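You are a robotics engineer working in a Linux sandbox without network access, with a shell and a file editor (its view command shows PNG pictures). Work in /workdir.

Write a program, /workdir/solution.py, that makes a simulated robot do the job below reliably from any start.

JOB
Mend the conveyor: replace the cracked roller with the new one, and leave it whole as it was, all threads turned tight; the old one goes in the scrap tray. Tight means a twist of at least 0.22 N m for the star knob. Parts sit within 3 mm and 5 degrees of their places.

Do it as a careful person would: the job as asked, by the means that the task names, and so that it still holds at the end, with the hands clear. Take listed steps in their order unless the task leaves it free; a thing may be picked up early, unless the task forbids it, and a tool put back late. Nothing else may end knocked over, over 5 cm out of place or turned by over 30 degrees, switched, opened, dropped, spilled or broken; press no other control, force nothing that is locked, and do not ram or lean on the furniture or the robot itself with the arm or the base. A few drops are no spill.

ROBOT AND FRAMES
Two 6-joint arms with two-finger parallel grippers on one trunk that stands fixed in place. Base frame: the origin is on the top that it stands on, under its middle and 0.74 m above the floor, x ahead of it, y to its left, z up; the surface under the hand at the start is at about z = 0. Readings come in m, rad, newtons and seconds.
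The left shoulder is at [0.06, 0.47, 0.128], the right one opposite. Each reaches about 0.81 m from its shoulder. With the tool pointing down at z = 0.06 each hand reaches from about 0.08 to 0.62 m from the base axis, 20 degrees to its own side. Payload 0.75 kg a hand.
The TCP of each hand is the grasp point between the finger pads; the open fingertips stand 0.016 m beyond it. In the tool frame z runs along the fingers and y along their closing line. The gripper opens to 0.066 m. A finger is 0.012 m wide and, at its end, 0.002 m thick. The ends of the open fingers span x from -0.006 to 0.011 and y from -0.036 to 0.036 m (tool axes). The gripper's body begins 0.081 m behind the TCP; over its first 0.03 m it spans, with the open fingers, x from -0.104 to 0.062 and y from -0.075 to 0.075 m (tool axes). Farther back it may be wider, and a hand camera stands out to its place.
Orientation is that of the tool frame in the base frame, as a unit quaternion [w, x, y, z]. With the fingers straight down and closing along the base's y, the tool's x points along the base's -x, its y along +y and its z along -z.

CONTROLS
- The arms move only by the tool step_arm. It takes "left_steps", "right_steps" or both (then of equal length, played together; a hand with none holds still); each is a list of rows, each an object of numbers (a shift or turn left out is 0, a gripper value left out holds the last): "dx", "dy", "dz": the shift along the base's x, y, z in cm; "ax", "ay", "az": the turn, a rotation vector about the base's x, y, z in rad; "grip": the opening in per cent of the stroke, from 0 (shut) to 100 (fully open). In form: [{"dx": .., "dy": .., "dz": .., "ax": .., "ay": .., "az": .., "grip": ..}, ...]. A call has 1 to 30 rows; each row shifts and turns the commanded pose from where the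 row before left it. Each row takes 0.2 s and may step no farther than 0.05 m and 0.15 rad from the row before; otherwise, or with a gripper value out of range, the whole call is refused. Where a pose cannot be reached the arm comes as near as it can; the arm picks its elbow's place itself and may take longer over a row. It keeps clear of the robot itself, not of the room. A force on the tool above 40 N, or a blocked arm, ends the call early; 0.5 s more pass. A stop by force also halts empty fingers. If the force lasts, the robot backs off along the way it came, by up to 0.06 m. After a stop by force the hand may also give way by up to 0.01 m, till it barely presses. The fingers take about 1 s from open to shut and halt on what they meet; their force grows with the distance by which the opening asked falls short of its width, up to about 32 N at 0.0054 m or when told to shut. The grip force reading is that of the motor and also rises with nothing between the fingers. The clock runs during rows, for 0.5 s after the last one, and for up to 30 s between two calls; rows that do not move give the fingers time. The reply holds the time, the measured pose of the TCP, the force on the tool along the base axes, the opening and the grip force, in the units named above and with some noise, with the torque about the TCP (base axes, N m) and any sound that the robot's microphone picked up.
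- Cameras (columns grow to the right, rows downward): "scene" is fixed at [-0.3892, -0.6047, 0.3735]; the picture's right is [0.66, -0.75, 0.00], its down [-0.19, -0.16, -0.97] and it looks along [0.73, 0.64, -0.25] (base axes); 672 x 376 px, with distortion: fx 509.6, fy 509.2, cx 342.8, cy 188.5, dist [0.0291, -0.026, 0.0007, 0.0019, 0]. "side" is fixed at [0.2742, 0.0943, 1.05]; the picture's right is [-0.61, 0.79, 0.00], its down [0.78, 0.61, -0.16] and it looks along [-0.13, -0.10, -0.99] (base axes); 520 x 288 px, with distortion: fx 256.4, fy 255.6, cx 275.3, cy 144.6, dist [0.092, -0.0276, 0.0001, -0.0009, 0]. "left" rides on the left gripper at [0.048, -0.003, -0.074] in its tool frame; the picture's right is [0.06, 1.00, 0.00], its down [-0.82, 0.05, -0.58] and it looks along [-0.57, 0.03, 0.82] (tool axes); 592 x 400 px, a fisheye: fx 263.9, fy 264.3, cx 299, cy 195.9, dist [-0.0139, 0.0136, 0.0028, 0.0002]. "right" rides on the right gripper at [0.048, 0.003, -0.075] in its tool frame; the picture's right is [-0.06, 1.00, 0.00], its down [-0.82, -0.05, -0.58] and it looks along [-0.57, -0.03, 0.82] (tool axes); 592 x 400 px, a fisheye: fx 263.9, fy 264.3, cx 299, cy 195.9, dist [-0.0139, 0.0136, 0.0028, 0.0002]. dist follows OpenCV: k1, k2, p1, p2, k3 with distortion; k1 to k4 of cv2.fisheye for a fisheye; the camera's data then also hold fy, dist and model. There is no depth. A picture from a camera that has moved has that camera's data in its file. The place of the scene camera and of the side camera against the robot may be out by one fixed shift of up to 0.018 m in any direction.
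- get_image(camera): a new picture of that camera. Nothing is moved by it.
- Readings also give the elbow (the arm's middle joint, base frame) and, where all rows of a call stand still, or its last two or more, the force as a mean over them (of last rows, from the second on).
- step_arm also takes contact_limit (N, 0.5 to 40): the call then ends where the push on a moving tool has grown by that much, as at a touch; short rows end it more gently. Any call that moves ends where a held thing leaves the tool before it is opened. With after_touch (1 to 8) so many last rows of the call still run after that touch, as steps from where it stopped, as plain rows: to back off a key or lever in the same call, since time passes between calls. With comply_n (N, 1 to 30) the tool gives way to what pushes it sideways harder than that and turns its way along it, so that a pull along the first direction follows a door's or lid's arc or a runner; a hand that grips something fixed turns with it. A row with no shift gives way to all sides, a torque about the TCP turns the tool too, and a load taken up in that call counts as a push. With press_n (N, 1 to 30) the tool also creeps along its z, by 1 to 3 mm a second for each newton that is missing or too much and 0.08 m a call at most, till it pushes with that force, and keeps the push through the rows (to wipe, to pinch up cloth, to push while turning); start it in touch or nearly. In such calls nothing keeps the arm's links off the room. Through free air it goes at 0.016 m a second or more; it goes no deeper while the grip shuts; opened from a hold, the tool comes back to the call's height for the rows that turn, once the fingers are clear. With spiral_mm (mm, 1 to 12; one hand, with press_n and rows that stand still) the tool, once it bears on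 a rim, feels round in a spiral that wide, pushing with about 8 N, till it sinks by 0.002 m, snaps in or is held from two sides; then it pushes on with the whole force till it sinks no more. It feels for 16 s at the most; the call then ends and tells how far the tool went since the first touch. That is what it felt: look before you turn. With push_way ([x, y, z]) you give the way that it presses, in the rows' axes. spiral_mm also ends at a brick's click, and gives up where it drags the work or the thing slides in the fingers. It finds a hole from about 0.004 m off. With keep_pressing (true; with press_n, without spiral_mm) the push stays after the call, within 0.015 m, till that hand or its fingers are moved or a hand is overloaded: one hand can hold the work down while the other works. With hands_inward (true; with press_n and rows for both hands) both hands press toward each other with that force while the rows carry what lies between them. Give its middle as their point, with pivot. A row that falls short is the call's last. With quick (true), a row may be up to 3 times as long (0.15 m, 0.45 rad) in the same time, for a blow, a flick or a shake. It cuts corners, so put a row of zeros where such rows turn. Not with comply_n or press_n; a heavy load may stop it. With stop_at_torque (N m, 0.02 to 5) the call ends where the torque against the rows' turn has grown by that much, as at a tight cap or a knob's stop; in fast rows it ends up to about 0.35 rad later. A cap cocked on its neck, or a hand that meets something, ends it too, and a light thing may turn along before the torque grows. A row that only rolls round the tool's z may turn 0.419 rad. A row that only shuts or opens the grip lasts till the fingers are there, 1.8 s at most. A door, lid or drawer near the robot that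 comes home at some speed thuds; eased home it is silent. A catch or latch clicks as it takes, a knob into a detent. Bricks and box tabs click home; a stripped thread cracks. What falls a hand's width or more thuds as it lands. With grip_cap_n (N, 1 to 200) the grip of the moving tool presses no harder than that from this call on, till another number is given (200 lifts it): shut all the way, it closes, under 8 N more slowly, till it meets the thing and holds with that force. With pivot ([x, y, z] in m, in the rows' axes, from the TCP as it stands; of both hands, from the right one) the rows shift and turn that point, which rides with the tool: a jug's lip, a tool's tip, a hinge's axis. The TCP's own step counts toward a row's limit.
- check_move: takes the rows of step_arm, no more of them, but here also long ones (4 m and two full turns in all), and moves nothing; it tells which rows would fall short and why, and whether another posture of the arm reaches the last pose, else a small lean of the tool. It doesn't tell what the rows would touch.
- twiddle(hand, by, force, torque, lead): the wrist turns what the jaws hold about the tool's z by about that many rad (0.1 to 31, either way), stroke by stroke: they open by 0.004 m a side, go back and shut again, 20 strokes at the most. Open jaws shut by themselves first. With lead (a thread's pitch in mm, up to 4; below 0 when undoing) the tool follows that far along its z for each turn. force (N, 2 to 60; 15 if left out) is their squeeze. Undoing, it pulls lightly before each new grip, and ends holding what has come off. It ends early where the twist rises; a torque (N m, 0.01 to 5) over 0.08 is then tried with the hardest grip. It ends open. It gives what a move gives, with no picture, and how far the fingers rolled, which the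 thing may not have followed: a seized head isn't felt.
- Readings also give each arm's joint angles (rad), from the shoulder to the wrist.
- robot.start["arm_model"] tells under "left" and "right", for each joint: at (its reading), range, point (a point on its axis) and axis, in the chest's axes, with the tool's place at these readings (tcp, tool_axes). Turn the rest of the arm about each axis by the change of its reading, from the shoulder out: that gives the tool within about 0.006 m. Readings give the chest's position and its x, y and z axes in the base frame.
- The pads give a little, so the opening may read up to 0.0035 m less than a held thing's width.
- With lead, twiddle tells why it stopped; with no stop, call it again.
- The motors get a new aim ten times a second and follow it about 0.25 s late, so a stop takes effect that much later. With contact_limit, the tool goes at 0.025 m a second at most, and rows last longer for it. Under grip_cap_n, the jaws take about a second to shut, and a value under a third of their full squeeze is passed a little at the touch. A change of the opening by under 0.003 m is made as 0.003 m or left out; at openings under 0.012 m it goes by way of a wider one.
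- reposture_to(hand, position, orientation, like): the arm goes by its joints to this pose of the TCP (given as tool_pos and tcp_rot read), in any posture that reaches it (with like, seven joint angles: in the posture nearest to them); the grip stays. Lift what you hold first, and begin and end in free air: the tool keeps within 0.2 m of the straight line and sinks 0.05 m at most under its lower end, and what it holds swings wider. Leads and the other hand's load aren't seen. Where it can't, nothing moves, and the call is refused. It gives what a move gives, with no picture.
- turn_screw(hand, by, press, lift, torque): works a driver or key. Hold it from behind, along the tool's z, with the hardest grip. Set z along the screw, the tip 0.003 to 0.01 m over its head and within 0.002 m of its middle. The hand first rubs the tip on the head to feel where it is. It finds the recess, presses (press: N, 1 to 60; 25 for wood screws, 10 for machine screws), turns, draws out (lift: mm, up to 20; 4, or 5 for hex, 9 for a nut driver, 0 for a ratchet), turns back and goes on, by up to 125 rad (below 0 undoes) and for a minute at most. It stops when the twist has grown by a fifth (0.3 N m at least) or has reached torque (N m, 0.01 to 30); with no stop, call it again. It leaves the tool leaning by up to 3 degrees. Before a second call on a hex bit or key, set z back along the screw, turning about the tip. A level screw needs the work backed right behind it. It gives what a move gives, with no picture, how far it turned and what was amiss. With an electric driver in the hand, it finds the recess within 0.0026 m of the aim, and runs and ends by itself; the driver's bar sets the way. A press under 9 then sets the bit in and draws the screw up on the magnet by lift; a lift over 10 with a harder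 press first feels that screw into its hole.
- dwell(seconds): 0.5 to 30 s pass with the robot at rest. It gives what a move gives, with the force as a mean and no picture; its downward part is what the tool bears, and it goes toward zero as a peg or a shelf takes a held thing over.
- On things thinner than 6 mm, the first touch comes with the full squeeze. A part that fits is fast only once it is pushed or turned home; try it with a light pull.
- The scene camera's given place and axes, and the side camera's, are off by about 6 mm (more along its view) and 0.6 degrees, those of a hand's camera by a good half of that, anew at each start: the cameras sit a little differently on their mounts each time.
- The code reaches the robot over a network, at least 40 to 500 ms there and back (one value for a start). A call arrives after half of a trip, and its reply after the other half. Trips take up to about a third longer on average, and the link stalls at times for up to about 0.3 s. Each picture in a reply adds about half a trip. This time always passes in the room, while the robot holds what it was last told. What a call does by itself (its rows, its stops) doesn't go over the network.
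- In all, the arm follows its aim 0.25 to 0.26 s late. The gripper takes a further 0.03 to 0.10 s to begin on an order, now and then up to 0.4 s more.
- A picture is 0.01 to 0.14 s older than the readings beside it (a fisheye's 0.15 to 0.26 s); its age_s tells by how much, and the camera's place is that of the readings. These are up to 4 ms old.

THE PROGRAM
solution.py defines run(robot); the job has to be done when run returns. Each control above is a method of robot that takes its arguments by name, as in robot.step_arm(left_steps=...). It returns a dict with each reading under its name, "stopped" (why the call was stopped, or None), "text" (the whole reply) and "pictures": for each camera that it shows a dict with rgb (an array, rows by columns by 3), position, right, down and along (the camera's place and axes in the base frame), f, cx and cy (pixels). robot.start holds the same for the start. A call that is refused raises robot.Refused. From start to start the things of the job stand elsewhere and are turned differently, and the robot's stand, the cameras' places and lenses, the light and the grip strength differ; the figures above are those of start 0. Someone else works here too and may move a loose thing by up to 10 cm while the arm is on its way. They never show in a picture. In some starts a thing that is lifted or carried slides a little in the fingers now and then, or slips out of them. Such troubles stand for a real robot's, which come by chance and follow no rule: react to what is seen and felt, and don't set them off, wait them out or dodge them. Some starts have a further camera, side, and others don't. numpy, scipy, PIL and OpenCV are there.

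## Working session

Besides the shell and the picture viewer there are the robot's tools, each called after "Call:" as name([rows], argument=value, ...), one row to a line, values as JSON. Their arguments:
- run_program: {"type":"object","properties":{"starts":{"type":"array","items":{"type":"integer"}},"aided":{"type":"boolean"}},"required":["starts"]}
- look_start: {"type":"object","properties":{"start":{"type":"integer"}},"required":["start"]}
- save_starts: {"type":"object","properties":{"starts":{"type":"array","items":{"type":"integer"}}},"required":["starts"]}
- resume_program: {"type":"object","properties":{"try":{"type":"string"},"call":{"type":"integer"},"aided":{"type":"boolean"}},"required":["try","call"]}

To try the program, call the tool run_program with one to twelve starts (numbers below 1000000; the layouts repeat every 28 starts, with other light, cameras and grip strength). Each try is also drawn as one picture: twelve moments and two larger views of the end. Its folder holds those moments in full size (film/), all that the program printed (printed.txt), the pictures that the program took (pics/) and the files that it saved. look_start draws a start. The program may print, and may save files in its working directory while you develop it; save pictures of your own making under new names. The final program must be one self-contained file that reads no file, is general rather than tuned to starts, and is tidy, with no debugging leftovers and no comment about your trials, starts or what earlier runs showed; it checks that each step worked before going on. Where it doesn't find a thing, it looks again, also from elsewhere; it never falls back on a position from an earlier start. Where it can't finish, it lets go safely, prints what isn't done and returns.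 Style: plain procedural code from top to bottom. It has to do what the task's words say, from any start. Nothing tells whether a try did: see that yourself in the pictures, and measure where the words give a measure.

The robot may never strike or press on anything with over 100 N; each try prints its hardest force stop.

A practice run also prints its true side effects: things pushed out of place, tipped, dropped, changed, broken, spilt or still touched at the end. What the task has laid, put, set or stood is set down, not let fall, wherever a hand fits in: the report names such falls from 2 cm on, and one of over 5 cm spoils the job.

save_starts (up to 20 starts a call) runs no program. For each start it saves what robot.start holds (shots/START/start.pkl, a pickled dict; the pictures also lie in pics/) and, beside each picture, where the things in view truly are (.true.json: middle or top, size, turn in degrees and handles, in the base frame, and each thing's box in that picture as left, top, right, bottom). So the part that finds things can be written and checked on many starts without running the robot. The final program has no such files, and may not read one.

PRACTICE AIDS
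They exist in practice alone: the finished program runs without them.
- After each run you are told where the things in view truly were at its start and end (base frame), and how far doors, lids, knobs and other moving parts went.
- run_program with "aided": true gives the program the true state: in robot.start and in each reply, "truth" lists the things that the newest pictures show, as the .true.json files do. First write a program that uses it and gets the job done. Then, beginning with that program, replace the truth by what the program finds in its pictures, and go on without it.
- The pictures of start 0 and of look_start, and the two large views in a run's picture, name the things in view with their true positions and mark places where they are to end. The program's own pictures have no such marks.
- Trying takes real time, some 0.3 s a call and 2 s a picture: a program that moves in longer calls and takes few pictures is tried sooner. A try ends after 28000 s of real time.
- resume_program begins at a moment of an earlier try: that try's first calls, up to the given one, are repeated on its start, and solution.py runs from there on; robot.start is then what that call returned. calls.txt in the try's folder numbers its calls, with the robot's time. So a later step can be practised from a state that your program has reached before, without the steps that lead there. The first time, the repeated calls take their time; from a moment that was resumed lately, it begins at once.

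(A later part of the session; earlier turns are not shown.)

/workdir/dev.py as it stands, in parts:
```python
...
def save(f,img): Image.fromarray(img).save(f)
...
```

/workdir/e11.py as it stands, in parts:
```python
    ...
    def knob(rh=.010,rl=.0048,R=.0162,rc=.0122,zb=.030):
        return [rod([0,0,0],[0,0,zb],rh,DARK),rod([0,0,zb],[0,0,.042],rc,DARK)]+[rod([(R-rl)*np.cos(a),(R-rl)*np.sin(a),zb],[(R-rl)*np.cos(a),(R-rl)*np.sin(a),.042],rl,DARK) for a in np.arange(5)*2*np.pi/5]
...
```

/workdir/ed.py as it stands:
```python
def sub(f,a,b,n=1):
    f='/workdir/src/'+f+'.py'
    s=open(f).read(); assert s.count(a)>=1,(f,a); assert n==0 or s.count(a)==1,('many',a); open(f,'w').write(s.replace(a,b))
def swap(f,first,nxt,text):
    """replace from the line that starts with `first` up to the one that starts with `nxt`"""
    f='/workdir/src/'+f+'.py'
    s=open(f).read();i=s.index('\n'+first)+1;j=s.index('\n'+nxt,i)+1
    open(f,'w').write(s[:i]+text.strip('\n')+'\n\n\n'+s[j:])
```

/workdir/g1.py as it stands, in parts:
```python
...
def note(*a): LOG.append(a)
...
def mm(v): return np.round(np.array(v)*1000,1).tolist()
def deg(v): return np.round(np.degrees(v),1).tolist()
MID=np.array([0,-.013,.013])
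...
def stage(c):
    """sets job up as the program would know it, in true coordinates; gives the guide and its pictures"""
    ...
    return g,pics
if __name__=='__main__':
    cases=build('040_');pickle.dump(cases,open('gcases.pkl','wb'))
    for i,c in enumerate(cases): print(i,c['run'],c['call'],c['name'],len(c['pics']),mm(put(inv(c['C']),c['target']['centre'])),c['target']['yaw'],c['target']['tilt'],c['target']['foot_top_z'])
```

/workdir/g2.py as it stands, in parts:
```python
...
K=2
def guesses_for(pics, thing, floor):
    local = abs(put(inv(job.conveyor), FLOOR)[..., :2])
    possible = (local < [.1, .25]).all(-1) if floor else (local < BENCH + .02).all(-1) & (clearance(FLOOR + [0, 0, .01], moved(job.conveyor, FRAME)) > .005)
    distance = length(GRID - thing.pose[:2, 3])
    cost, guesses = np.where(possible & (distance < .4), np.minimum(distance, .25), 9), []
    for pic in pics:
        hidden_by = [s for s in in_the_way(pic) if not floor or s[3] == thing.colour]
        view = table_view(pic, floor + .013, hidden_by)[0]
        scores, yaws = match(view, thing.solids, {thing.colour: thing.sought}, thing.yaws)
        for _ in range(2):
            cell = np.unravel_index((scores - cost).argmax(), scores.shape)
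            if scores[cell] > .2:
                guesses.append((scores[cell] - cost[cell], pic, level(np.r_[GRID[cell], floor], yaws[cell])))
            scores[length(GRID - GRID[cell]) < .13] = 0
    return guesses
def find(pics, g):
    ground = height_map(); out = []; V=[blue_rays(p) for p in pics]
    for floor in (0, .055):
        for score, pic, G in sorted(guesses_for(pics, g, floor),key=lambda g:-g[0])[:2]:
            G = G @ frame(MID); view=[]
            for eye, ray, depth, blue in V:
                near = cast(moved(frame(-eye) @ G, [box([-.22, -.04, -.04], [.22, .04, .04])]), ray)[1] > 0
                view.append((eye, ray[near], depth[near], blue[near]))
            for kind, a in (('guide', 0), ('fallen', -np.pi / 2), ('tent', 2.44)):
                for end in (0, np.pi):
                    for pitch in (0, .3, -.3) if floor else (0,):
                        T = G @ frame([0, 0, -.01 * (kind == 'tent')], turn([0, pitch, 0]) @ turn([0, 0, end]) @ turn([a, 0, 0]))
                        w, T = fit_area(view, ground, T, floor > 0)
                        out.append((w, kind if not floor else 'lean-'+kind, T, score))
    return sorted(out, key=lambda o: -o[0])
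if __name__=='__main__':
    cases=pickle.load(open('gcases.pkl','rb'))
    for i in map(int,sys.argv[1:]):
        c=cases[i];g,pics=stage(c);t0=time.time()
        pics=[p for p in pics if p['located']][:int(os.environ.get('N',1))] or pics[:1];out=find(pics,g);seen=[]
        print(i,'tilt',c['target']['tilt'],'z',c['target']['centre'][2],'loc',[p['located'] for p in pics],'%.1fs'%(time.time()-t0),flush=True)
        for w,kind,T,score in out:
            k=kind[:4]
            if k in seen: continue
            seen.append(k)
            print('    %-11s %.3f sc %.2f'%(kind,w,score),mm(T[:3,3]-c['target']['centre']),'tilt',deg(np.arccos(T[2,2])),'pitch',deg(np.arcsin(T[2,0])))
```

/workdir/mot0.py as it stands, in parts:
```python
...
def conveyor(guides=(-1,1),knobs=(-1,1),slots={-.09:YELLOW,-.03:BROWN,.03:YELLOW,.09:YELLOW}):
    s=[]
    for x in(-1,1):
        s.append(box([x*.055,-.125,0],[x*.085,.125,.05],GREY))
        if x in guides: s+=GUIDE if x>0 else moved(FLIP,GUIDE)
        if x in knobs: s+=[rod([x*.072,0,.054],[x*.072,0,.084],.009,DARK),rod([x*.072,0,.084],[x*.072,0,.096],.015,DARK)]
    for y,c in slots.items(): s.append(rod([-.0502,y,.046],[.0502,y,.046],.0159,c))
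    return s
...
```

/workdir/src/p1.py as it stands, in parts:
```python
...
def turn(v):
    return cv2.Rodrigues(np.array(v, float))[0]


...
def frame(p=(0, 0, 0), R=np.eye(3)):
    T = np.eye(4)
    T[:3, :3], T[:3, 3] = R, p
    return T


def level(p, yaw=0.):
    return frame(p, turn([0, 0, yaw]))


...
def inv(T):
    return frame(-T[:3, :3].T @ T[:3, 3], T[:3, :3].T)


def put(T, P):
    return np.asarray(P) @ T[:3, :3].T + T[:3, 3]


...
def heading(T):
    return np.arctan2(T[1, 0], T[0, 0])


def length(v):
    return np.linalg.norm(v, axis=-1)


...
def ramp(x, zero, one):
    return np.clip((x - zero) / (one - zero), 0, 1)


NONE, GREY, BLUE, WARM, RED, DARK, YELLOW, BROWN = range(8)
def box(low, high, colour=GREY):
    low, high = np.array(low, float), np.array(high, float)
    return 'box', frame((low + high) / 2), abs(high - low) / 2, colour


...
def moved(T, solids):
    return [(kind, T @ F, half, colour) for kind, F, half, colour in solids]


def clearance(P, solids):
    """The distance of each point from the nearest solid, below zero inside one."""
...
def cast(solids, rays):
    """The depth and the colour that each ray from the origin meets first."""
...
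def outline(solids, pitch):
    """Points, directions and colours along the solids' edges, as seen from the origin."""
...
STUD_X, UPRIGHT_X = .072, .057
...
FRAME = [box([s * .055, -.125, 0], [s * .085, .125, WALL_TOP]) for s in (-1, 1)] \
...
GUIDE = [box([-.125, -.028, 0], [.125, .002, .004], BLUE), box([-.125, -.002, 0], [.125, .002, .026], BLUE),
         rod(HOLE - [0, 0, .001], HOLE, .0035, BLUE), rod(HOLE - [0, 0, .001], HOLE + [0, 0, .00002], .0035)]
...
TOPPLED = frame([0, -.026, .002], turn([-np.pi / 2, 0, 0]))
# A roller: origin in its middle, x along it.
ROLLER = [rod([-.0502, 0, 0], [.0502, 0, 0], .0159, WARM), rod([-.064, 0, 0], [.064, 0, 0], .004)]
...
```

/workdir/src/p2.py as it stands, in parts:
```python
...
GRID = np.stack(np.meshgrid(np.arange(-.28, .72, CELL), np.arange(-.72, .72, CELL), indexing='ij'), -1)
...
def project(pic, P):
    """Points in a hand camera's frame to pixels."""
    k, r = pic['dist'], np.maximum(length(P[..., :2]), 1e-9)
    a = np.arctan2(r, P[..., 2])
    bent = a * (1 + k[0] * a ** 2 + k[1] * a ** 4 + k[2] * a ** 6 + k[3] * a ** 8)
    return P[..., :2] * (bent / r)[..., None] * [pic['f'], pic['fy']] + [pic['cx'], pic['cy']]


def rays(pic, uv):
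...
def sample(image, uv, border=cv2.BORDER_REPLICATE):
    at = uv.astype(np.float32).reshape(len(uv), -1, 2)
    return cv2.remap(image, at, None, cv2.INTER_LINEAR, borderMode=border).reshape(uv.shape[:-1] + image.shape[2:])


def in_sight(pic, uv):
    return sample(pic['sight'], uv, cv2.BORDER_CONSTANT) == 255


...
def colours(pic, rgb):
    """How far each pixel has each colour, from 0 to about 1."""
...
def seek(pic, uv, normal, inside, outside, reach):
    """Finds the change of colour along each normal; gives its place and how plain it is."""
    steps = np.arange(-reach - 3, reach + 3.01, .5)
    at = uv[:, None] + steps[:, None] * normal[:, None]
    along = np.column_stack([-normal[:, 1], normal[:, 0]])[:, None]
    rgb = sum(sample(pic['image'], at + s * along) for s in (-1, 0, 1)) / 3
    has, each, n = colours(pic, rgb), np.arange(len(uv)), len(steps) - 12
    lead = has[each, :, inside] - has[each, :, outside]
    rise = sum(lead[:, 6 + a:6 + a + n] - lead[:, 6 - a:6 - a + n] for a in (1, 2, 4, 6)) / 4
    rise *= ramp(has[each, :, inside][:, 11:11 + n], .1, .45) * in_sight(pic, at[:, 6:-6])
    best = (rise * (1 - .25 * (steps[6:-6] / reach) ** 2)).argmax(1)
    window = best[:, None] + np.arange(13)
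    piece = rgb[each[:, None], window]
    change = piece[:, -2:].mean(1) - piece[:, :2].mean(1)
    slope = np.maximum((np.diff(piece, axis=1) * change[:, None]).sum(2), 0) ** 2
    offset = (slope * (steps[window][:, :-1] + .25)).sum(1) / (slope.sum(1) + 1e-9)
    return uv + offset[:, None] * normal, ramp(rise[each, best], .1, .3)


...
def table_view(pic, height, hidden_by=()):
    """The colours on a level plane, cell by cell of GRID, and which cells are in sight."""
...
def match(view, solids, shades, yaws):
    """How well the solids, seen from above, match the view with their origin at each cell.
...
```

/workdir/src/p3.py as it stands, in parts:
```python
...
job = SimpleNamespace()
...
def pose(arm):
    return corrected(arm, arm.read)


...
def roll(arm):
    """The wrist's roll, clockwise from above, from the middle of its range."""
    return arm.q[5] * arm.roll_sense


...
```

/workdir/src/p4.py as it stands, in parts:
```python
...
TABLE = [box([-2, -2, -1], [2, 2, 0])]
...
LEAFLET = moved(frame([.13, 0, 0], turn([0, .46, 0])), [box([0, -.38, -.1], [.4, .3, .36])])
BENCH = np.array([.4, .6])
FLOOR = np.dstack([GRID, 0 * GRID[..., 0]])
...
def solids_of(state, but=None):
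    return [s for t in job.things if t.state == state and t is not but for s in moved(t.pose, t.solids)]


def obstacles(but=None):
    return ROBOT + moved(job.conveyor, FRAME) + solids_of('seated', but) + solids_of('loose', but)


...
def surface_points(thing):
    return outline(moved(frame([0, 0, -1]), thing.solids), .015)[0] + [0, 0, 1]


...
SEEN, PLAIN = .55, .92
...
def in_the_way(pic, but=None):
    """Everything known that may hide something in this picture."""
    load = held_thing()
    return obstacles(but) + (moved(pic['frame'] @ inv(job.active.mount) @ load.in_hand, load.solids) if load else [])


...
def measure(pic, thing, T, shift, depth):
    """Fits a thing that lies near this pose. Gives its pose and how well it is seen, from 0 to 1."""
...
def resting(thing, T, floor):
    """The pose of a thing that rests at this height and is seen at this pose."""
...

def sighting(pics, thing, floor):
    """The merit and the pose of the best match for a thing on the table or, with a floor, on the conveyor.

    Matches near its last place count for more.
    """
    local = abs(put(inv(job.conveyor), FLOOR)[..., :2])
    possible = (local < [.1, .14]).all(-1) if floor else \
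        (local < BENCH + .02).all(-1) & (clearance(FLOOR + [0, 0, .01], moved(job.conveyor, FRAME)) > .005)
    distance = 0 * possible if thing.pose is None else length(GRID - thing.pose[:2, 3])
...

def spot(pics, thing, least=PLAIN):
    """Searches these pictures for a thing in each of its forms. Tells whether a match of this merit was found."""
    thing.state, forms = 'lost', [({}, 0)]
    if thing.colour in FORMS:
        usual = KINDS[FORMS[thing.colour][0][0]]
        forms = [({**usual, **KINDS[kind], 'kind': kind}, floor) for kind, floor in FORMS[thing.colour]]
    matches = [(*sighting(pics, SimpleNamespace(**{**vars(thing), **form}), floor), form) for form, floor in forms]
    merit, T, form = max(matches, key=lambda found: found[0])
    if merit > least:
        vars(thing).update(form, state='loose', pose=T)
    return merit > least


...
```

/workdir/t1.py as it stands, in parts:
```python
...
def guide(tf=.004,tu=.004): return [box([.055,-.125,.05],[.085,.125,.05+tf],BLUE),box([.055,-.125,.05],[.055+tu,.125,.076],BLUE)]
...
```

```bash
cd /workdir; ls runs/040_start2 | head -20; for r in runs/040_*; do echo == $r; grep -E "laid|righted|INJECT|RECOVERED" $r/o.txt | grep -v knob | awk '{ if ($3=="laid") printf "L%s ", $6; else if ($3=="INJECT") printf "\nI@%s ", $1; else if ($3=="TROUBLE") printf "R "; else printf "%s ", $3}'; echo; done
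```

```text
calls.txt
film
film.png
o.txt
pics
printed.txt
rec.pkl
solution.py
== runs/040_start0

I@152 L4.1 R RECOVERED 
I@206 L9.2 R L6.3 R L6.6 R L4.4 R L4.0 R L2.5 R L10.7 R NOT 
I@440 L3.7 R L-2.2 RECOVERED 
I@522 L-0.6 RECOVERED 
== runs/040_start1

I@139 L-0.3 RECOVERED 
I@198 L16.1 R L12.7 R L13.1 R L12.3 R L11.2 R L11.1 R L12.9 R NOT 
I@420 RECOVERED 
I@443 RECOVERED 
== runs/040_start2

I@138 L0.1 RECOVERED 
I@180 L7.5 R RECOVERED 
I@224 RECOVERED 
I@246 L-0.5 RECOVERED 
I@336 
== runs/040_start3

I@141 RECOVERED 
I@165 L-0.1 RECOVERED 
I@217 RECOVERED 
I@244 L2.3 RECOVERED 
I@297 L8.4 R RECOVERED 
I@348 RECOVERED 
== runs/040_start4

I@137 L6.8 R RECOVERED 
I@181 L1.0 RECOVERED 
I@232 L5.1 R L20.2 R L12.9 R L9.6 R L7.8 R L2.4 R L-4.3 RECOVERED 
I@459 
== runs/040_start5

I@139 L3.0 R L0.3 R L2.4 R L2.3 R L2.6 R L4.9 R NOT 
I@354 RECOVERED 
I@378 L14.8 R L12.3 R L12.3 R L10.7 R L11.3 R L10.4 R L11.0 R NOT 
== runs/040_start6

I@141 L0.7 RECOVERED 
I@204 L22.9 R RECOVERED 
I@281 RECOVERED 
I@303 NOT 
I@410 L-0.1 RECOVERED 
== runs/040_start7

I@149 RECOVERED 
I@169 L22.8 R RECOVERED 
I@217 NOT 
I@347 L-1.4 RECOVERED 
I@398 L-2.8 RECOVERED 
```

```bash
cd /workdir; awk '$1>=139 && $1<=235' runs/040_start5/o.txt | grep -vE "settle|spot .* merit (-|0\.[0-8])" | cut -c1-170 | head -90
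```

```text
139 273.2 INJECT drop near guide leg 1 of 3 [-110.4, -45.1, 124.7] -89.2
139 273.2 TROUBLE injected
142 277.5 choose 4 of 9 cost 0.006 room 92.8 stretch 386.1 lean [0.0, 0.0]
143 278.3 travel right cost 0.0 [[59.8, -153.0, 207.2], [59.3, -165.9, 170.0]]
145 281.7 locate right 241 0.65 [-7.1, 6.4, -3.5] [1.0, -4.8, 3.4] at [-107.3, -44.6, 170.5] roll 1.5
145 281.7 spot near guide leaning guide 0 0.29 0.84 merit 0.96 [154.6, -142.2, 13.6] -87.9
145 281.7 FOUND near guide leaning guide loose [-14.9, -22.9, 13.4] [([81.0, -2.1, 63.0], 0, None), ([-33.1, -8.4, 76.0], 90, None)]
146 312.7 choose 9 of 10 cost 0.589 room -13.4 stretch 334.4 lean [0.2, -4.2]
147 313.5 travel right cost 0.0 [[62.6, -166.0, 171.0], [143.6, -176.6, 98.1]]
149 317.3 locate right 337 0.7 [-7.7, 6.2, -2.5] [-0.2, -4.5, 4.4] at [-25.3, -58.6, 99.2] roll -0.3
149 317.3 choose 9 of 10 cost 0.582 room -13.4 stretch 330.4 lean [0.2, -4.2]
150 319.3 STOP stopped in row 4 (right hand): the force on the tool passed its limit at 46 N (the readings are from after the [ 0.6 -2.7  4.3] 0.05
151 320.1 TROUBLE the right hand has met something
153 323.0 choose 4 of 9 cost 0.007 room 92.6 stretch 419.4 lean [0.0, 0.0]
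154 323.8 travel right cost 0.0 [[143.2, -174.8, 116.2], [154.4, -142.2, 170.0]]
156 327.2 locate right 301 0.67 [-7.4, 5.3, -2.6] [0.0, -5.1, 3.8] at [-16.3, -23.0, 169.5] roll 1.3
156 327.2 spot near guide leaning guide 0 0.4 0.71 merit 0.9 [141.9, -162.1, 20.7] -82.8
156 327.2 spot near guide leaning guide 0.04 0.72 0.61 merit 0.94 [138.7, -128.9, 50.9] -85.5
156 327.2 FOUND near guide leaning guide loose [-31.9, -9.6, 49.0] [([81.0, -2.1, 63.0], 0, None), ([-33.1, -8.4, 76.0], 90, None)]
157 358.2 choose 9 of 10 cost 0.278 room -3.0 stretch 353.5 lean [0.4, -4.8]
158 359.1 travel right cost 0.0 [[154.2, -140.9, 170.6], [127.8, -163.0, 134.1]]
160 362.5 locate right 289 0.77 [-7.9, 6.4, -2.5] [0.1, -4.8, 4.1] at [-42.9, -43.4, 133.7] roll -0.3
160 362.5 choose 9 of 10 cost 0.271 room -3.0 stretch 352.5 lean [0.4, -4.8]
166 370.3 grasped near guide 24.1 32.8
167 372.1 choose 0 of 1 cost 0.559 room -12.6 stretch 240.1 lean [-0.0, 0.5]
168 372.9 travel right cost 0.5 [[114.5, -168.5, 135.0], [8.6, -239.6, 135.0]]
172 377.7 held near guide 0 0 [-0.0, -0.0, -0.0] [0.0, -0.0, 0.0]  is [-39.3, -12.0, 14.3]
174 381.3   lower 10.4 [-0.0, -0.4, 9.7] [ 0.  -0.4 -0.3]
175 382.2   lower 6.4 [-0.3, 0.8, 6.3] [ 0.3 -0.9  0.4]
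176 383.2   lower 2.4 [-0.4, 0.8, 3.2] [1.6 0.  8. ]
177 384.2   lower -1.6 [-0.4, 0.9, 3.0] [ 2.9 -9.5 33.4]
177 384.2 laid near guide 3.0
179 387.3 TROUBLE the near guide had to be righted first
181 390.2 choose 4 of 9 cost 0.006 room 107.9 stretch 359.7 lean [0.0, 0.0]
182 391.0 travel right cost 0.0 [[5.6, -236.4, 119.7], [19.8, -199.1, 170.0]]
184 394.4 locate right 271 0.81 [-6.3, 8.3, -3.2] [0.7, -4.8, 3.8] at [-148.9, -76.7, 167.2] roll 1.7
184 394.4 spot near guide guide 0 0.73 0.78 merit 0.94 [-7.4, -184.4, -33.8] 91.2
184 394.4 spot near guide fallen guide 0 0.91 1.0 merit 1.44 [15.3, -199.1, -0.6] -88.8
184 394.4 FOUND near guide fallen guide loose [-154.9, -77.5, 0.0] [([81.0, -2.1, 63.0], 0, None), ([-158.1, -74.5, 15.0], 90, None)]
184 394.4 choose 1 of 2 cost 0.006 room 58.2 stretch 289.0 lean [0.0, 0.0]
185 421.6 travel right cost 0.0 [[21.3, -196.9, 168.5], [-8.8, -199.4, 119.0]]
187 425.1 look near guide 1.0 [3.1, -1.6, 0.3] [-1.5, -1.2, -0.7] False
187 425.1 choose 1 of 2 cost 0.0 room 57.5 stretch 287.7 lean [0.0, 0.0]
189 427.6 travel right cost 0.0 [[-9.0, -200.2, 116.5], [-5.9, -200.5, 90.0]]
192 429.6 look near guide 1.0 [0.5, 0.6, 0.4] [-1.2, -1.4, -0.7] False
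192 429.6 choose 1 of 2 cost 0.0 room 57.3 stretch 288.8 lean [0.0, 0.0]
195 434.2 grasped near guide 3.8 33.1
196 436.0 choose 0 of 2 cost 0.092 room -1.0 stretch 350.5 lean [41.9, 0.6]
197 436.8 travel right cost 0.0 [[-9.1, -196.6, 90.0], [-29.5, -199.8, 90.0]]
201 441.1 held near guide 102 0.87 [0.2, -0.3, 0.4] [0.0, -0.3, 0.0]  is [1.1, -24.3, 34.4]
203 444.6   lower 11.4 [0.8, -1.1, 10.6] [ 2.  -2.5  0. ]
204 445.5   lower 7.4 [-0.7, 1.1, 7.7] [-0.5  0.2  0.8]
205 446.4   lower 3.4 [-0.5, 0.3, 4.5] [0.  0.3 0.9]
206 447.5   lower -0.6 [-2.4, 1.7, 1.4] [-1.2 -0.6 10.6]
207 448.5   lower -4.6 [-3.7, 2.6, 0.3] [-1.  -1.5 17. ]
207 448.5 laid near guide 0.3
209 451.4 TROUBLE the near guide had to be righted first
212 455.6 choose 4 of 9 cost 0.007 room 103.0 stretch 363.0 lean [0.0, 0.0]
213 456.4 travel right cost 0.2 [[-104.6, -197.6, 105.0], [8.0, -197.2, 170.0]]
216 461.0 locate right 281 0.82 [-6.3, 8.8, -3.3] [1.0, -4.9, 3.7] at [-160.5, -77.2, 171.8] roll 1.7
216 461.0 spot near guide guide 0 0.72 0.8 merit 0.92 [12.1, -210.1, -47.7] -86.7
216 461.0 spot near guide fallen guide 0 0.85 1.0 merit 1.41 [6.1, -187.0, -1.1] -86.8
216 461.0 FOUND near guide fallen guide loose [-163.9, -65.3, 0.0] [([81.0, -2.1, 63.0], 0, None), ([-167.9, -63.3, 15.0], 90, None)]
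216 461.0 choose 1 of 2 cost 0.007 room 55.1 stretch 301.3 lean [0.0, 0.0]
217 489.6 travel right cost 0.0 [[9.8, -200.0, 171.7], [-17.9, -188.2, 119.0]]
219 493.0 locate right 103 0.91 [-8.3, 9.9, -5.2] [1.0, -4.2, 4.0] at [-188.0, -66.1, 114.3] roll 0.2
219 493.0 look near guide 1.0 [0.1, -1.9, 0.3] [-0.8, -0.9, -0.6] True
219 493.0 choose 1 of 2 cost 0.0 room 56.6 stretch 299.9 lean [0.0, 0.0]
221 495.5 travel right cost 0.0 [[-18.1, -188.5, 113.0], [-18.0, -189.7, 90.0]]
224 497.4 look near guide 0.89 [1.3, -1.8, 0.7] [-0.2, -2.1, -0.5] False
224 497.4 choose 1 of 2 cost 0.0 room 57.9 stretch 298.6 lean [0.0, 0.0]
227 502.0 grasped near guide 3.5 33.3
228 503.6 choose 0 of 2 cost 0.098 room -1.1 stretch 349.2 lean [41.9, 0.5]
229 504.4 travel right cost 0.0 [[-15.2, -190.5, 90.0], [-29.6, -201.2, 90.0]]
233 508.8 held near guide 99 0.98 [-0.8, -0.3, 1.6] [0.0, -1.0, -0.1]  is [-1.3, -24.3, 35.8]
235 512.4   lower 12.1 [-0.1, -0.1, 10.3] [ 1.3 -1.1 -0.8]
```

```bash
cd /workdir; cat > t50.py <<'E'
import sys,pickle,numpy as np
from scipy.spatial.transform import Rotation as R
run,a,b=sys.argv[1],int(sys.argv[2]),int(sys.argv[3])
d=pickle.load(open(f'runs/{run}/rec.pkl','rb'))
for k in range(a-1,b):
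    n,kw,r,f=d['calls'][k]
    if isinstance(r,str): print(k+1,n,r);continue
    h='left' if 'left_steps' in kw or kw.get('hand')=='left' or kw.get('camera')=='left' else 'right'
    q=r[h+'_tcp_rot'];M=R.from_quat(np.roll(q,-1)).as_matrix()
    print(k+1,n,len(kw.get(h+'_steps',[])),np.round(np.array(r[h+'_tool_pos'])*1000,1),'z',np.round(M[:,2],3),'gap',r[h+'_finger_gap'],r[h+'_contact_force'],r['stopped'],[l for l in r['text'].split('\n') if 'heard' in l],
      [(np.round(np.array(t['centre'])*1000).tolist(),t['tilt']) for t in r.get('truth',[]) if t['name']=='side guide'] if f else '')
E
python3 t50.py 040_start5 200 216; echo; grep -E "grasped near guide|laid" runs/040_start2/o.txt | head -8
```

```text
200 step_arm 2 [ -22.6 -210.2   81.5] z [ 0.67  -0.05  -0.741] gap 0.0038 [0.4, 0.6, -0.1] None [] 

71 144.5 laid near knob 0.9
123 249.9 laid far knob -0.1
134 268.1 grasped near guide 3.2 32.6
153 294.2 grasped near guide 3.2 32.6
165 308.7 laid near guide 0.1
202 380.6 laid far guide 7.5
220 421.4 grasped near guide 3.2 33.3
316 595.1 laid far guide -0.5Traceback (most recent call last):
  File "/workdir/t50.py", line 9, in <module>
    q=r[h+'_tcp_rot'];M=R.from_quat(np.roll(q,-1)).as_matrix()
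      ~^^^^^^^^^^^^^^
KeyError: 'right_tcp_rot'
```

```bash
cd /workdir; python3 - <<'E'
s=open('t50.py').read()
s=s.replace("    h='left' if","    if n=='get_image': print(k+1,f,[(np.round(np.array(t['centre'])*1000).tolist(),t['tilt']) for t in r.get('truth',[]) if t['name']=='side guide']);continue\n    h='left' if")
open('t50.py','w').write(s)
E
python3 t50.py 040_start5 200 216; echo; python3 t50.py 040_start2 196 212
```

```text
200 step_arm 2 [ -22.6 -210.2   81.5] z [ 0.67  -0.05  -0.741] gap 0.0038 [0.4, 0.6, -0.1] None [] 
201 {'right': '/workdir/runs/040_start5/pics/234_right.png'} [([250.0, -120.0, 63.0], 0), ([-8.0, -191.0, 77.0], 46)]
202 step_arm 6 [ -23.3 -209.5   44.1] z [ 0.669 -0.054 -0.741] gap 0.0038 [-0.3, -0.1, 0.8] None [] 
203 step_arm 2 [ -22.9 -208.9   39.4] z [ 0.675 -0.055 -0.736] gap 0.0038 [2.0, -2.5, 0.0] None [] 
204 step_arm 2 [ -24.5 -206.6   36.3] z [ 0.668 -0.048 -0.742] gap 0.0038 [-0.5, 0.2, 0.8] None [] 
205 step_arm 2 [ -24.2 -207.4   33.2] z [ 0.666 -0.044 -0.744] gap 0.0038 [0.0, 0.3, 0.9] None [] 
206 step_arm 2 [ -26.  -206.    30.2] z [ 0.662 -0.034 -0.749] gap 0.0038 [-1.2, -0.6, 10.6] None [] 
207 step_arm 2 [ -27.5 -205.1   29. ] z [ 0.665 -0.033 -0.746] gap 0.0038 [-1.0, -1.5, 17.0] None [] 
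208 step_arm 2 [ -27.9 -204.9   29.3] z [ 0.664 -0.032 -0.747] gap 0.0126 [1.7, -2.1, 0.2] None [] 
209 step_arm 6 [ -61.6 -204.4   59.8] z [ 0.666 -0.034 -0.745] gap 0.0126 [-0.2, 0.4, -3.2] None [] 
210 step_arm 2 [ -61.7 -204.3   59.9] z [ 0.666 -0.034 -0.745] gap 0.0248 [0.6, -0.5, -1.2] None [] 
211 step_arm 6 [ -97.9 -205.7   94.2] z [ 0.665 -0.034 -0.746] gap 0.0248 [2.0, -2.4, 0.2] None [] 
212 step_arm 1 [ -98.2 -205.9   94.4] z [ 0.665 -0.037 -0.746] gap 0.0661 [2.6, -2.4, 0.6] None [] 
213 reposture_to 0 [ -98.3 -205.9   94.4] z [ 0.665 -0.037 -0.746] gap 0.0661 [-0.7, -0.2, 0.1] None [] 
214 step_arm 2 [ -98.8 -205.7  108.5] z [ 0.663 -0.038 -0.748] gap 0.0661 [-1.2, 1.0, -2.1] None [] 
215 step_arm 15 [  16.1 -207.6  175.1] z [-0.08  -0.003 -0.997] gap 0.0661 [-0.5, 3.3, 0.8] None [] 
216 {'right': '/workdir/runs/040_start5/pics/250_right.png'} [([250.0, -120.0, 63.0], 0), ([2.0, -185.0, 15.0], 90)]

196 step_arm 11 [  15.1 -217.6   92.9] z [ 0.017  0.003 -1.   ] gap 0.0293 [-0.6, 3.5, -2.0] None [] 
197 step_arm 3 [  14.8 -217.9   66.9] z [ 0.024 -0.007 -1.   ] gap 0.0293 [-0.7, 0.8, 0.8] None [] 
198 {'right': '/workdir/runs/040_start2/pics/231_right.png'} [([18.0, -189.0, 58.0], 3), ([76.0, -205.0, 13.0], 0)]
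199 step_arm 6 [  15.6 -218.3   28. ] z [ 0.028 -0.002 -1.   ] gap 0.0293 [0.1, 0.0, 1.2] None [] 
200 step_arm 2 [  15.3 -217.9   23.4] z [ 0.018 -0.004 -1.   ] gap 0.0293 [-0.2, 0.3, 2.0] None [] 
201 step_arm 2 [  16.  -217.8   20.1] z [ 0.024 -0.001 -1.   ] gap 0.0293 [-0.5, 0.4, 1.6] None [] 
202 step_arm 2 [  15.5 -217.9   19.3] z [ 0.027 -0.001 -1.   ] gap 0.0293 [1.7, -2.8, 20.4] None [] 
203 step_arm 2 [  14.9 -218.    19.3] z [ 0.024 -0.001 -1.   ] gap 0.0603 [0.4, -0.2, -1.4] None [] 
204 step_arm 6 [  14.5 -217.2   66.7] z [ 0.027  0.005 -1.   ] gap 0.0603 [-0.7, 0.6, -2.8] None [] 
205 step_arm 2 [  14.3 -217.1   66.8] z [ 0.027  0.005 -1.   ] gap 0.066 [0.2, 2.0, -0.2] None [] 
206 step_arm 6 [  13.5 -218.2  116.8] z [ 0.022  0.009 -1.   ] gap 0.066 [0.4, 0.8, -3.5] None [] 
207 reposture_to 0 [  12.6 -217.4  117.4] z [ 0.025  0.012 -1.   ] gap 0.066 [-0.9, 0.8, 0.1] None [] 
208 step_arm 14 [   3.5 -197.6  167.9] z [ 0.026 -0.007 -1.   ] gap 0.066 [-0.1, -3.0, -1.0] None [] 
209 {'right': '/workdir/runs/040_start2/pics/243_right.png'} [([19.0, -190.0, 13.0], 0), ([76.0, -205.0, 13.0], 0)]
210 reposture_to 0 [   3.2 -196.4  169.4] z [ 0.024 -0.003 -1.   ] gap 0.066 [-0.5, 2.1, 2.2] None [] 
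211 step_arm 16 [  83.1 -189.4  115.1] z [ 0.022  0.009 -1.   ] gap 0.066 [-0.5, 0.0, 2.5] None [] 
212 {'right': '/workdir/runs/040_start2/pics/247_right.png'} [([19.0, -190.0, 13.0], 0), ([76.0, -205.0, 13.0], 0)]
```

```bash
cd /workdir; cat > e1.py <<'E'
from ed import *
swap('p4','def sighting','def spot','''
def guesses_for(pics, thing, floor):
    """The scores, pictures and poses of the best matches for a thing on the table or, with a floor, on the conveyor.

    Matches near its last place count for more.
    """
    local = abs(put(inv(job.conveyor), FLOOR)[..., :2])
    possible = (local < [.1, .14]).all(-1) if floor else \\
        (local < BENCH + .02).all(-1) & (clearance(FLOOR + [0, 0, .01], moved(job.conveyor, FRAME)) > .005)
    distance = 0 * possible if thing.pose is None else length(GRID - thing.pose[:2, 3])
    cost, guesses = np.where(possible & (distance < .4), np.minimum(distance, .25), 9), []
    # The gaps between the rollers are as dark as a knob.
    cost += .35 * (local < [UPRIGHT_X, .125]).all(-1) * (thing.colour == DARK)
    for pic in pics:
        hidden_by = [s for s in in_the_way(pic) if not floor or s[3] == thing.colour]
        view = table_view(pic, floor + thing.face, hidden_by)[0]
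        scores, yaws = match(view, thing.solids, {thing.colour: thing.sought}, thing.yaws)
        for _ in range(4):
            cell = np.unravel_index((scores - cost).argmax(), scores.shape)
            if scores[cell] > .2:
                T = level(np.r_[GRID[cell], floor + thing.rest], yaws[cell])
                guesses.append((scores[cell] - cost[cell], pic, T))
            scores[length(GRID - GRID[cell]) < .04] = 0
    return sorted(guesses, key=lambda guess: -guess[0])


def sighting(pics, thing, floor):
    """The merit and the pose of the best match for a thing that rests at this height."""
    best = 0, None
    for score, pic, T in guesses_for(pics, thing, floor)[:8]:
        if best[0] > .85 + score / 2:
            break
        T, quality = measure(pic, thing, T, .008, .012)
        P = put(T, surface_points(thing))
        afloat, sunk = abs(P[:, 2].min() - floor), -clearance(P, moved(job.conveyor, FRAME)).min()
        merit = quality + score / 2 - 6 * min(afloat, .04) - .3 * ramp(sunk, .005, .012) * (thing.colour == BLUE)
        note('spot', thing.name, thing.kind, floor, round(score, 2), round(quality, 2), 'merit', round(merit, 2), mm(T[:3, 3]), deg(heading(T)))  # DEV
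        # The parts are also printed on the leaflet, so in its place only a very good match counts.
        printed = merit < 1.05 and clearance(T[:3, 3], moved(job.conveyor, LEAFLET)) < -.025
        if quality > SEEN and merit > best[0] and not printed:
            best = merit, resting(thing, T, floor)
    return best


def blue_rays(pic, T):
    """The rays that pass near a guide at this pose and meet no other guide.

    Gives their origin, their ways, how far they go until they meet something known, and how blue they look.
    """
    uv = np.mgrid[:pic['rgb'].shape[1]:3, :pic['rgb'].shape[0]:3].reshape(2, -1).T
    ways, eye = rays(pic, uv) @ pic['frame'][:3, :3].T, frame(-pic['frame'][:3, 3])
    near = in_sight(pic, uv) & (cast(moved(eye @ T, [box([-.22, -.05, -.04], [.22, .05, .04])]), ways)[1] != NONE)
    depth, met = cast(moved(eye, in_the_way(pic)), ways)
    keep = near & (met != BLUE)
    return eye, ways[keep], depth[keep], ramp(colours(pic, sample(pic['image'], uv))[keep, BLUE], .3, .7)


def fit_silhouette(pics, guess):
    """The merit and the pose of the guide's middle that best cover the blue in all pictures with both halves borne."""
    views, solids = [blue_rays(pic, guess) for pic in pics], moved(frame(-GUIDE_MIDDLE), GUIDE[:2])
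    blue, edges = np.concatenate([view[3] for view in views]), np.linspace(SECTION - [.125, 0, 0], SECTION + [.125, 0, 0], 40)
    ground = [s for s in TABLE + obstacles() if clearance(put(guess, edges), [s]).min() < .07]

    def merit(T):
        covered = np.concatenate([cast(moved(eye @ T, solids), ways)[0] < depth + .004 for eye, ways, depth, _ in views])
        gaps = clearance(put(T, edges), ground).reshape(2, -1).min(1)
        return blue[covered].sum() / (np.maximum(blue, covered).sum() + 50) - KK * abs(gaps).sum()

    def climb(best, T, step):
        for d in np.kron(np.diag([2, .5, 1.5, 25, 10, 5]), [[step], [-step]]):
            along = level([0, 0, 0], heading(T))[:3, :3]
            for _ in range(4):
                F = frame(T[:3, 3] + along @ d[:3], turn(along @ d[3:]) @ T[:3, :3])
                tried = merit(F)
                if tried <= best:
                    break
                best, T = tried, F
        return best, T

    starts = [guess @ frame(R=turn([0, pitch, 0]) @ turn([0, 0, end]) @ turn([spin, 0, 0]))
              for pitch in (0, .3, -.3) for end in (0, np.pi) for spin in (0, -np.pi / 2, TENT_ROLL)]
    fits = [(merit(T), T) for T in starts]
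    for step, kept in ((.016, 18), (.008, 12), (.004, 8), (.002, 4), (.001, 2)):
        fits = sorted([climb(*found, step) for found in fits[:kept]], key=lambda found: -found[0])
    return fits[0]
KK=2
''')
sub('p1',"""# A roller: origin""","""# A guide's middle, the corners of its section from there, and its roll when it stands on both edges like a tent.
GUIDE_MIDDLE, SECTION = np.array([0, -.013, .013]), np.array([[0, .015, -.013], [0, .015, .013], [0, -.015, -.013]])
TENT_ROLL = 2.44
# A roller: origin""")
E
python3 e1.py
cat > g4.py <<'E'
exec(open('g1.py').read().split("if __name__")[0])
KK=float(os.environ.get('K',2))
cases=pickle.load(open('gcases.pkl','rb'))
for i in map(int,sys.argv[1:]):
    c=cases[i];g,pics=stage(c);t0=time.time()
    pics=[p for p in pics if p['located']]
    print(i,'tilt',c['target']['tilt'],'at',mm(put(inv(job.conveyor),c['target']['centre'])),'yaw',c['target']['yaw'],'n',len(pics),'base',mm(max([length(a['frame'][:3,3]-b['frame'][:3,3]) for a in pics for b in pics]+[0])),flush=True)
    for floor in (0,.055):
        for score,pic,G in guesses_for(pics,g,floor)[:1]:
            w,T=fit_silhouette(pics,G@frame(GUIDE_MIDDLE))
            print('    %.3f %.3f sc %.2f'%(floor,w,score),mm(T[:3,3]-c['target']['centre']),'tilt',deg(np.arccos(T[2,2])),'pitch',deg(np.arcsin(T[2,0])),'%.1fs'%(time.time()-t0),flush=True)
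E
(python3 g4.py 0 23 32 35 38 46 61 64 67 > /tmp/a.txt 2>&1 &  python3 g4.py 69 71 27 45 1 2 9 11 13 26 29 > /tmp/b.txt 2>&1; wait); cat /tmp/a.txt /tmp/b.txt
```

```text
0 tilt 50 at [-60.0, -19.0, 73.0] yaw 88.0 n 3 base 159.8
    0.000 0.816 sc 0.34 [-6.5, -37.7, -12.0] tilt 98.4 pitch -2.3 5.1s
    0.055 0.962 sc 0.73 [-1.2, 1.0, -0.5] tilt 48.5 pitch -1.5 9.9s
23 tilt 0 at [13.0, -20.0, 74.0] yaw -90.0 n 2 base 134.2
    0.000 0.380 sc 0.19 [270.6, -91.7, -61.0] tilt 116.9 pitch 2.3 1.1s
    0.055 0.927 sc 0.84 [1.3, -1.9, 3.0] tilt 8.6 pitch -0.0 3.8s
32 tilt 38 at [-63.0, -0.0, 70.0] yaw 90.0 n 1 base 0.0
    0.000 0.963 sc 0.18 [-0.0, 0.4, -0.0] tilt 45.6 pitch -0.0 1.7s
    0.055 0.928 sc 0.69 [0.0, -8.0, -2.0] tilt 134.0 pitch 2.3 3.4s
35 tilt 20 at [-40.0, -194.0, 43.0] yaw 47.0 n 2 base 96.7
    0.000 0.935 sc 0.62 [1.7, 4.6, 4.5] tilt 69.6 pitch 11.6 2.6s
    0.055 0.923 sc 0.61 [2.6, 4.7, 4.0] tilt 66.0 pitch 9.7 5.6s
38 tilt 90 at [-34.0, -177.0, 51.0] yaw 89.0 n 3 base 165.4
    0.000 0.924 sc 0.69 [0.2, -1.3, 1.0] tilt 89.9 pitch -16.8 3.2s
    0.055 0.908 sc 0.62 [0.8, -1.1, 2.0] tilt 19.6 pitch 15.9 7.2s
46 tilt 90 at [-44.0, -8.0, 76.0] yaw 94.0 n 3 base 150.4
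    0.000 0.938 sc 0.44 [-0.5, -1.6, 0.0] tilt 88.6 pitch -0.5 4.0s
    0.055 0.934 sc 0.86 [-0.6, -0.3, 1.0] tilt 90.0 pitch -0.0 8.4s
61 tilt 63 at [62.0, -10.0, 74.0] yaw -75.0 n 2 base 182.2
    0.000 0.284 sc 0.24 [10.8, 53.2, -26.5] tilt 103.1 pitch 24.2 2.4s
    0.055 0.936 sc 0.41 [-0.3, -0.1, 0.0] tilt 61.5 pitch 3.8 4.8s
64 tilt 0 at [39.0, 18.0, 74.0] yaw -90.0 n 3 base 61.2
    0.000 0.335 sc 0.05 [189.4, -175.4, -61.0] tilt 102.6 pitch -0.6 2.2s
    0.055 0.923 sc 0.92 [30.0, -4.0, -22.5] tilt 162.7 pitch 0.6 7.2s
67 tilt 0 at [29.0, 19.0, 74.0] yaw -90.0 n 2 base 99.4
    0.000 0.899 sc 0.30 [2.2, -0.5, -22.0] tilt 166.5 pitch -1.0 2.7s
    0.055 0.910 sc 0.63 [0.5, -5.0, -3.0] tilt 1.5 pitch -0.6 5.3s
69 tilt 90 at [-36.0, -1.0, 76.0] yaw 88.0 n 1 base 0.0
    0.000 0.896 sc 0.41 [-1.1, -8.0, 3.0] tilt 90.0 pitch -4.0 1.9s
    0.055 0.890 sc 0.78 [-3.2, -3.0, 1.0] tilt 101.4 pitch 2.3 3.7s
71 tilt 0 at [70.0, 0.0, 63.0] yaw -90.0 n 2 base 72.1
    0.000 0.305 sc 0.08 [158.7, -155.8, -50.0] tilt 177.0 pitch -0.0 1.2s
    0.055 0.945 sc 0.90 [-1.0, 0.0, 0.5] tilt 1.5 pitch 0.6 4.2s
27 tilt 140 at [-127.0, -21.0, 3.0] yaw 91.0 n 3 base 83.4
    0.000 0.960 sc 0.90 [-0.3, 1.0, 1.0] tilt 145.5 pitch 0.6 5.1s
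45 tilt 140 at [135.0, -154.0, 3.0] yaw -98.0 n 1 base 0.0
    0.000 0.874 sc 0.78 [-10.2, -0.3, 10.0] tilt 18.7 pitch -1.1 1.6s
    0.055 0.709 sc 0.56 [-20.7, 46.4, 65.0] tilt 11.6 pitch -1.7 3.5s
1 tilt 0 at [-169.0, -143.0, 13.0] yaw 89.0 n 2 base 272.1
    0.000 0.835 sc 0.75 [-1.0, 1.0, 0.0] tilt 1.4 pitch -0.0 2.6s
2 tilt 90 at [-231.0, -156.0, 15.0] yaw -89.0 n 1 base 0.0
    0.000 0.910 sc 0.84 [3.0, 0.0, -0.5] tilt 91.4 pitch 1.7 2.1s
9 tilt 90 at [-145.0, -43.0, 15.0] yaw 78.0 n 2 base 103.2
    0.000 0.808 sc 0.54 [1.3, -0.6, 1.0] tilt 88.6 pitch -0.6 2.4s
11 tilt 0 at [-111.0, -63.0, 13.0] yaw 91.0 n 2 base 94.0
    0.000 0.881 sc 0.72 [0.0, 0.9, 0.0] tilt 0.0 pitch 0.0 2.8s
    0.055 0.876 sc 0.13 [0.3, -1.5, 1.0] tilt 1.8 pitch -1.1 6.9s
13 tilt 90 at [-200.0, -35.0, 15.0] yaw -100.0 n 2 base 83.7
    0.000 0.901 sc 0.92 [0.0, -0.4, 4.0] tilt 88.6 pitch -1.7 2.3s
26 tilt 0 at [-116.0, -48.0, 13.0] yaw -92.0 n 2 base 74.6
    0.000 0.883 sc 0.76 [3.0, 0.0, 3.0] tilt 11.5 pitch 0.0 3.3s
29 tilt 0 at [161.0, -467.0, 13.0] yaw -60.0 n 0 base 0
```

```bash
cd /workdir; cat > g5.py <<'E'
exec(open('g1.py').read().split("if __name__")[0])
cases=pickle.load(open('gcases.pkl','rb'));ims=[]
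for i in map(int,sys.argv[1:]):
    c=cases[i];g,pics=stage(c);t=c['target'];print(c['run'],c['call'],[K['call'] for _,K in c['pics']],t,c['other'],job.conveyor[:3,3],c['C'][:3,3],deg(heading(c['C'])))
    for p in pics:
        im=p['rgb'].copy()
        for S,col in ((moved(job.conveyor,FRAME)+solids_of('seated'),(255,0,0)),(moved(level(t['centre'],np.radians(t['yaw']+180))@frame(-MID),GUIDE),(0,255,0))):
            P=outline(moved(inv(p['frame']),S),.003)[0]
            for a in np.round(project(p,P)).astype(int): cv2.circle(im,tuple(map(int,a)),0,col,-1)
        ims.append(im)
while len(ims)%3: ims.append(ims[0]*0)
Image.fromarray(np.vstack([np.hstack(ims[i:i+3]) for i in range(0,len(ims),3)])).save('v/m.png')
E
python3 g5.py 64
```

```text
040_start6 310 [310, 314, 316] {'name': 'side guide', 'centre': [0.219, 0.048, 0.074], 'size': [0.25, 0.03, 0.026], 'yaw': -90.0, 'tilt': 0, 'foot_top_z': [0.061, 0.087]} {'name': 'side guide', 'centre': [0.038, 0.205, 0.013], 'size': [0.25, 0.03, 0.026], 'yaw': 91.0, 'tilt': 0, 'foot_top_z': [0.0, 0.026]} [0.18 0.03 0.  ] [ 0.1814  0.0233 -0.    ] 1.7
```

View /workdir/v/m.png

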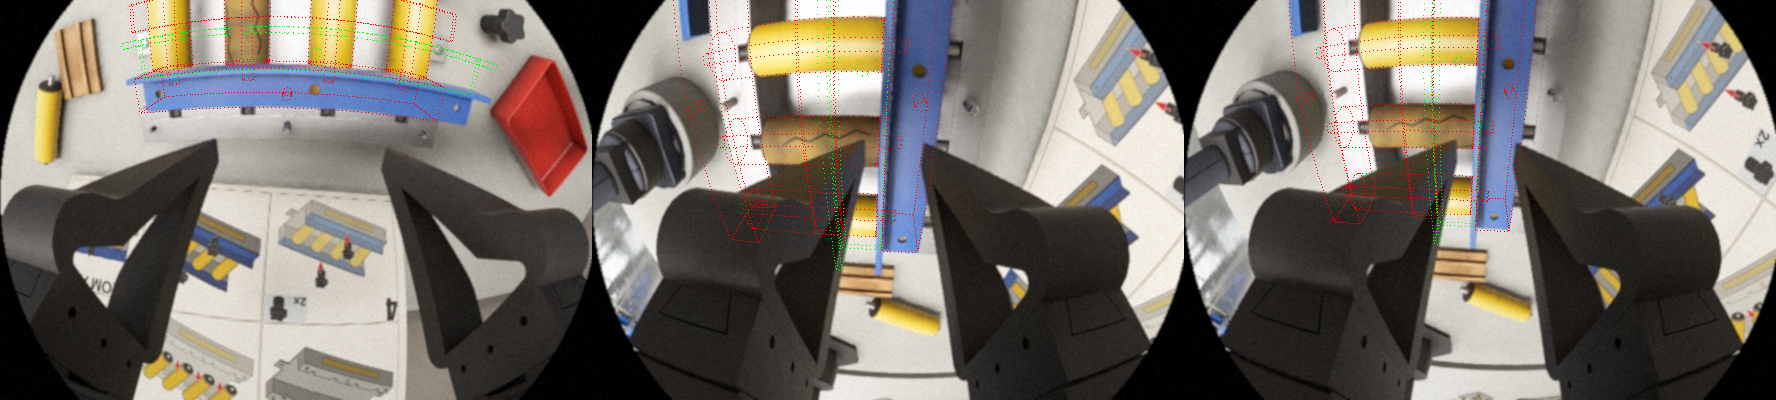

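```bash
cd /workdir; python3 - <<'E'
from ed import *
sub('p2',"""    rise *= ramp(has[each, :, inside][:, 11:11 + n], .1, .45) * in_sight(pic, at[:, 6:-6])
""","""    rise *= ramp(has[each, :, inside][:, 11:11 + n], .1, .45) * in_sight(pic, at[:, 6:-6])
    # Where a stray guide covers a roller, that is not the roller's edge.
    rise *= 1 - ramp(has[:, :n, BLUE], .3, .7) * ((inside == WARM) & (outside != BLUE))[:, None]
""")
E
python3 g5.py 64 23 67
```

```text
040_start6 310 [310, 314, 316] {'name': 'side guide', 'centre': [0.219, 0.048, 0.074], 'size': [0.25, 0.03, 0.026], 'yaw': -90.0, 'tilt': 0, 'foot_top_z': [0.061, 0.087]} {'name': 'side guide', 'centre': [0.038, 0.205, 0.013], 'size': [0.25, 0.03, 0.026], 'yaw': 91.0, 'tilt': 0, 'foot_top_z': [0.0, 0.026]} [0.18 0.03 0.  ] [ 0.1814  0.0233 -0.    ] 1.7
040_start2 186 [186, 190] {'name': 'side guide', 'centre': [0.243, -0.14, 0.074], 'size': [0.25, 0.03, 0.026], 'yaw': -90.0, 'tilt': 0, 'foot_top_z': [0.061, 0.087]} {'name': 'side guide', 'centre': [0.076, -0.205, 0.013], 'size': [0.25, 0.03, 0.026], 'yaw': 89.0, 'tilt': 0, 'foot_top_z': [0.0, 0.026]} [ 0.23 -0.12  0.  ] [ 0.2315 -0.1197 -0.    ] -0.4
040_start7 175 [175, 179] {'name': 'side guide', 'centre': [0.209, 0.099, 0.074], 'size': [0.25, 0.03, 0.026], 'yaw': -90.0, 'tilt': 0, 'foot_top_z': [0.061, 0.087]} {'name': 'side guide', 'centre': [0.028, 0.17, 0.013], 'size': [0.25, 0.03, 0.026], 'yaw': 92.0, 'tilt': 0, 'foot_top_z': [0.0, 0.026]} [0.18 0.08 0.  ] [0.1815 0.0832 0.    ] -0.1
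```

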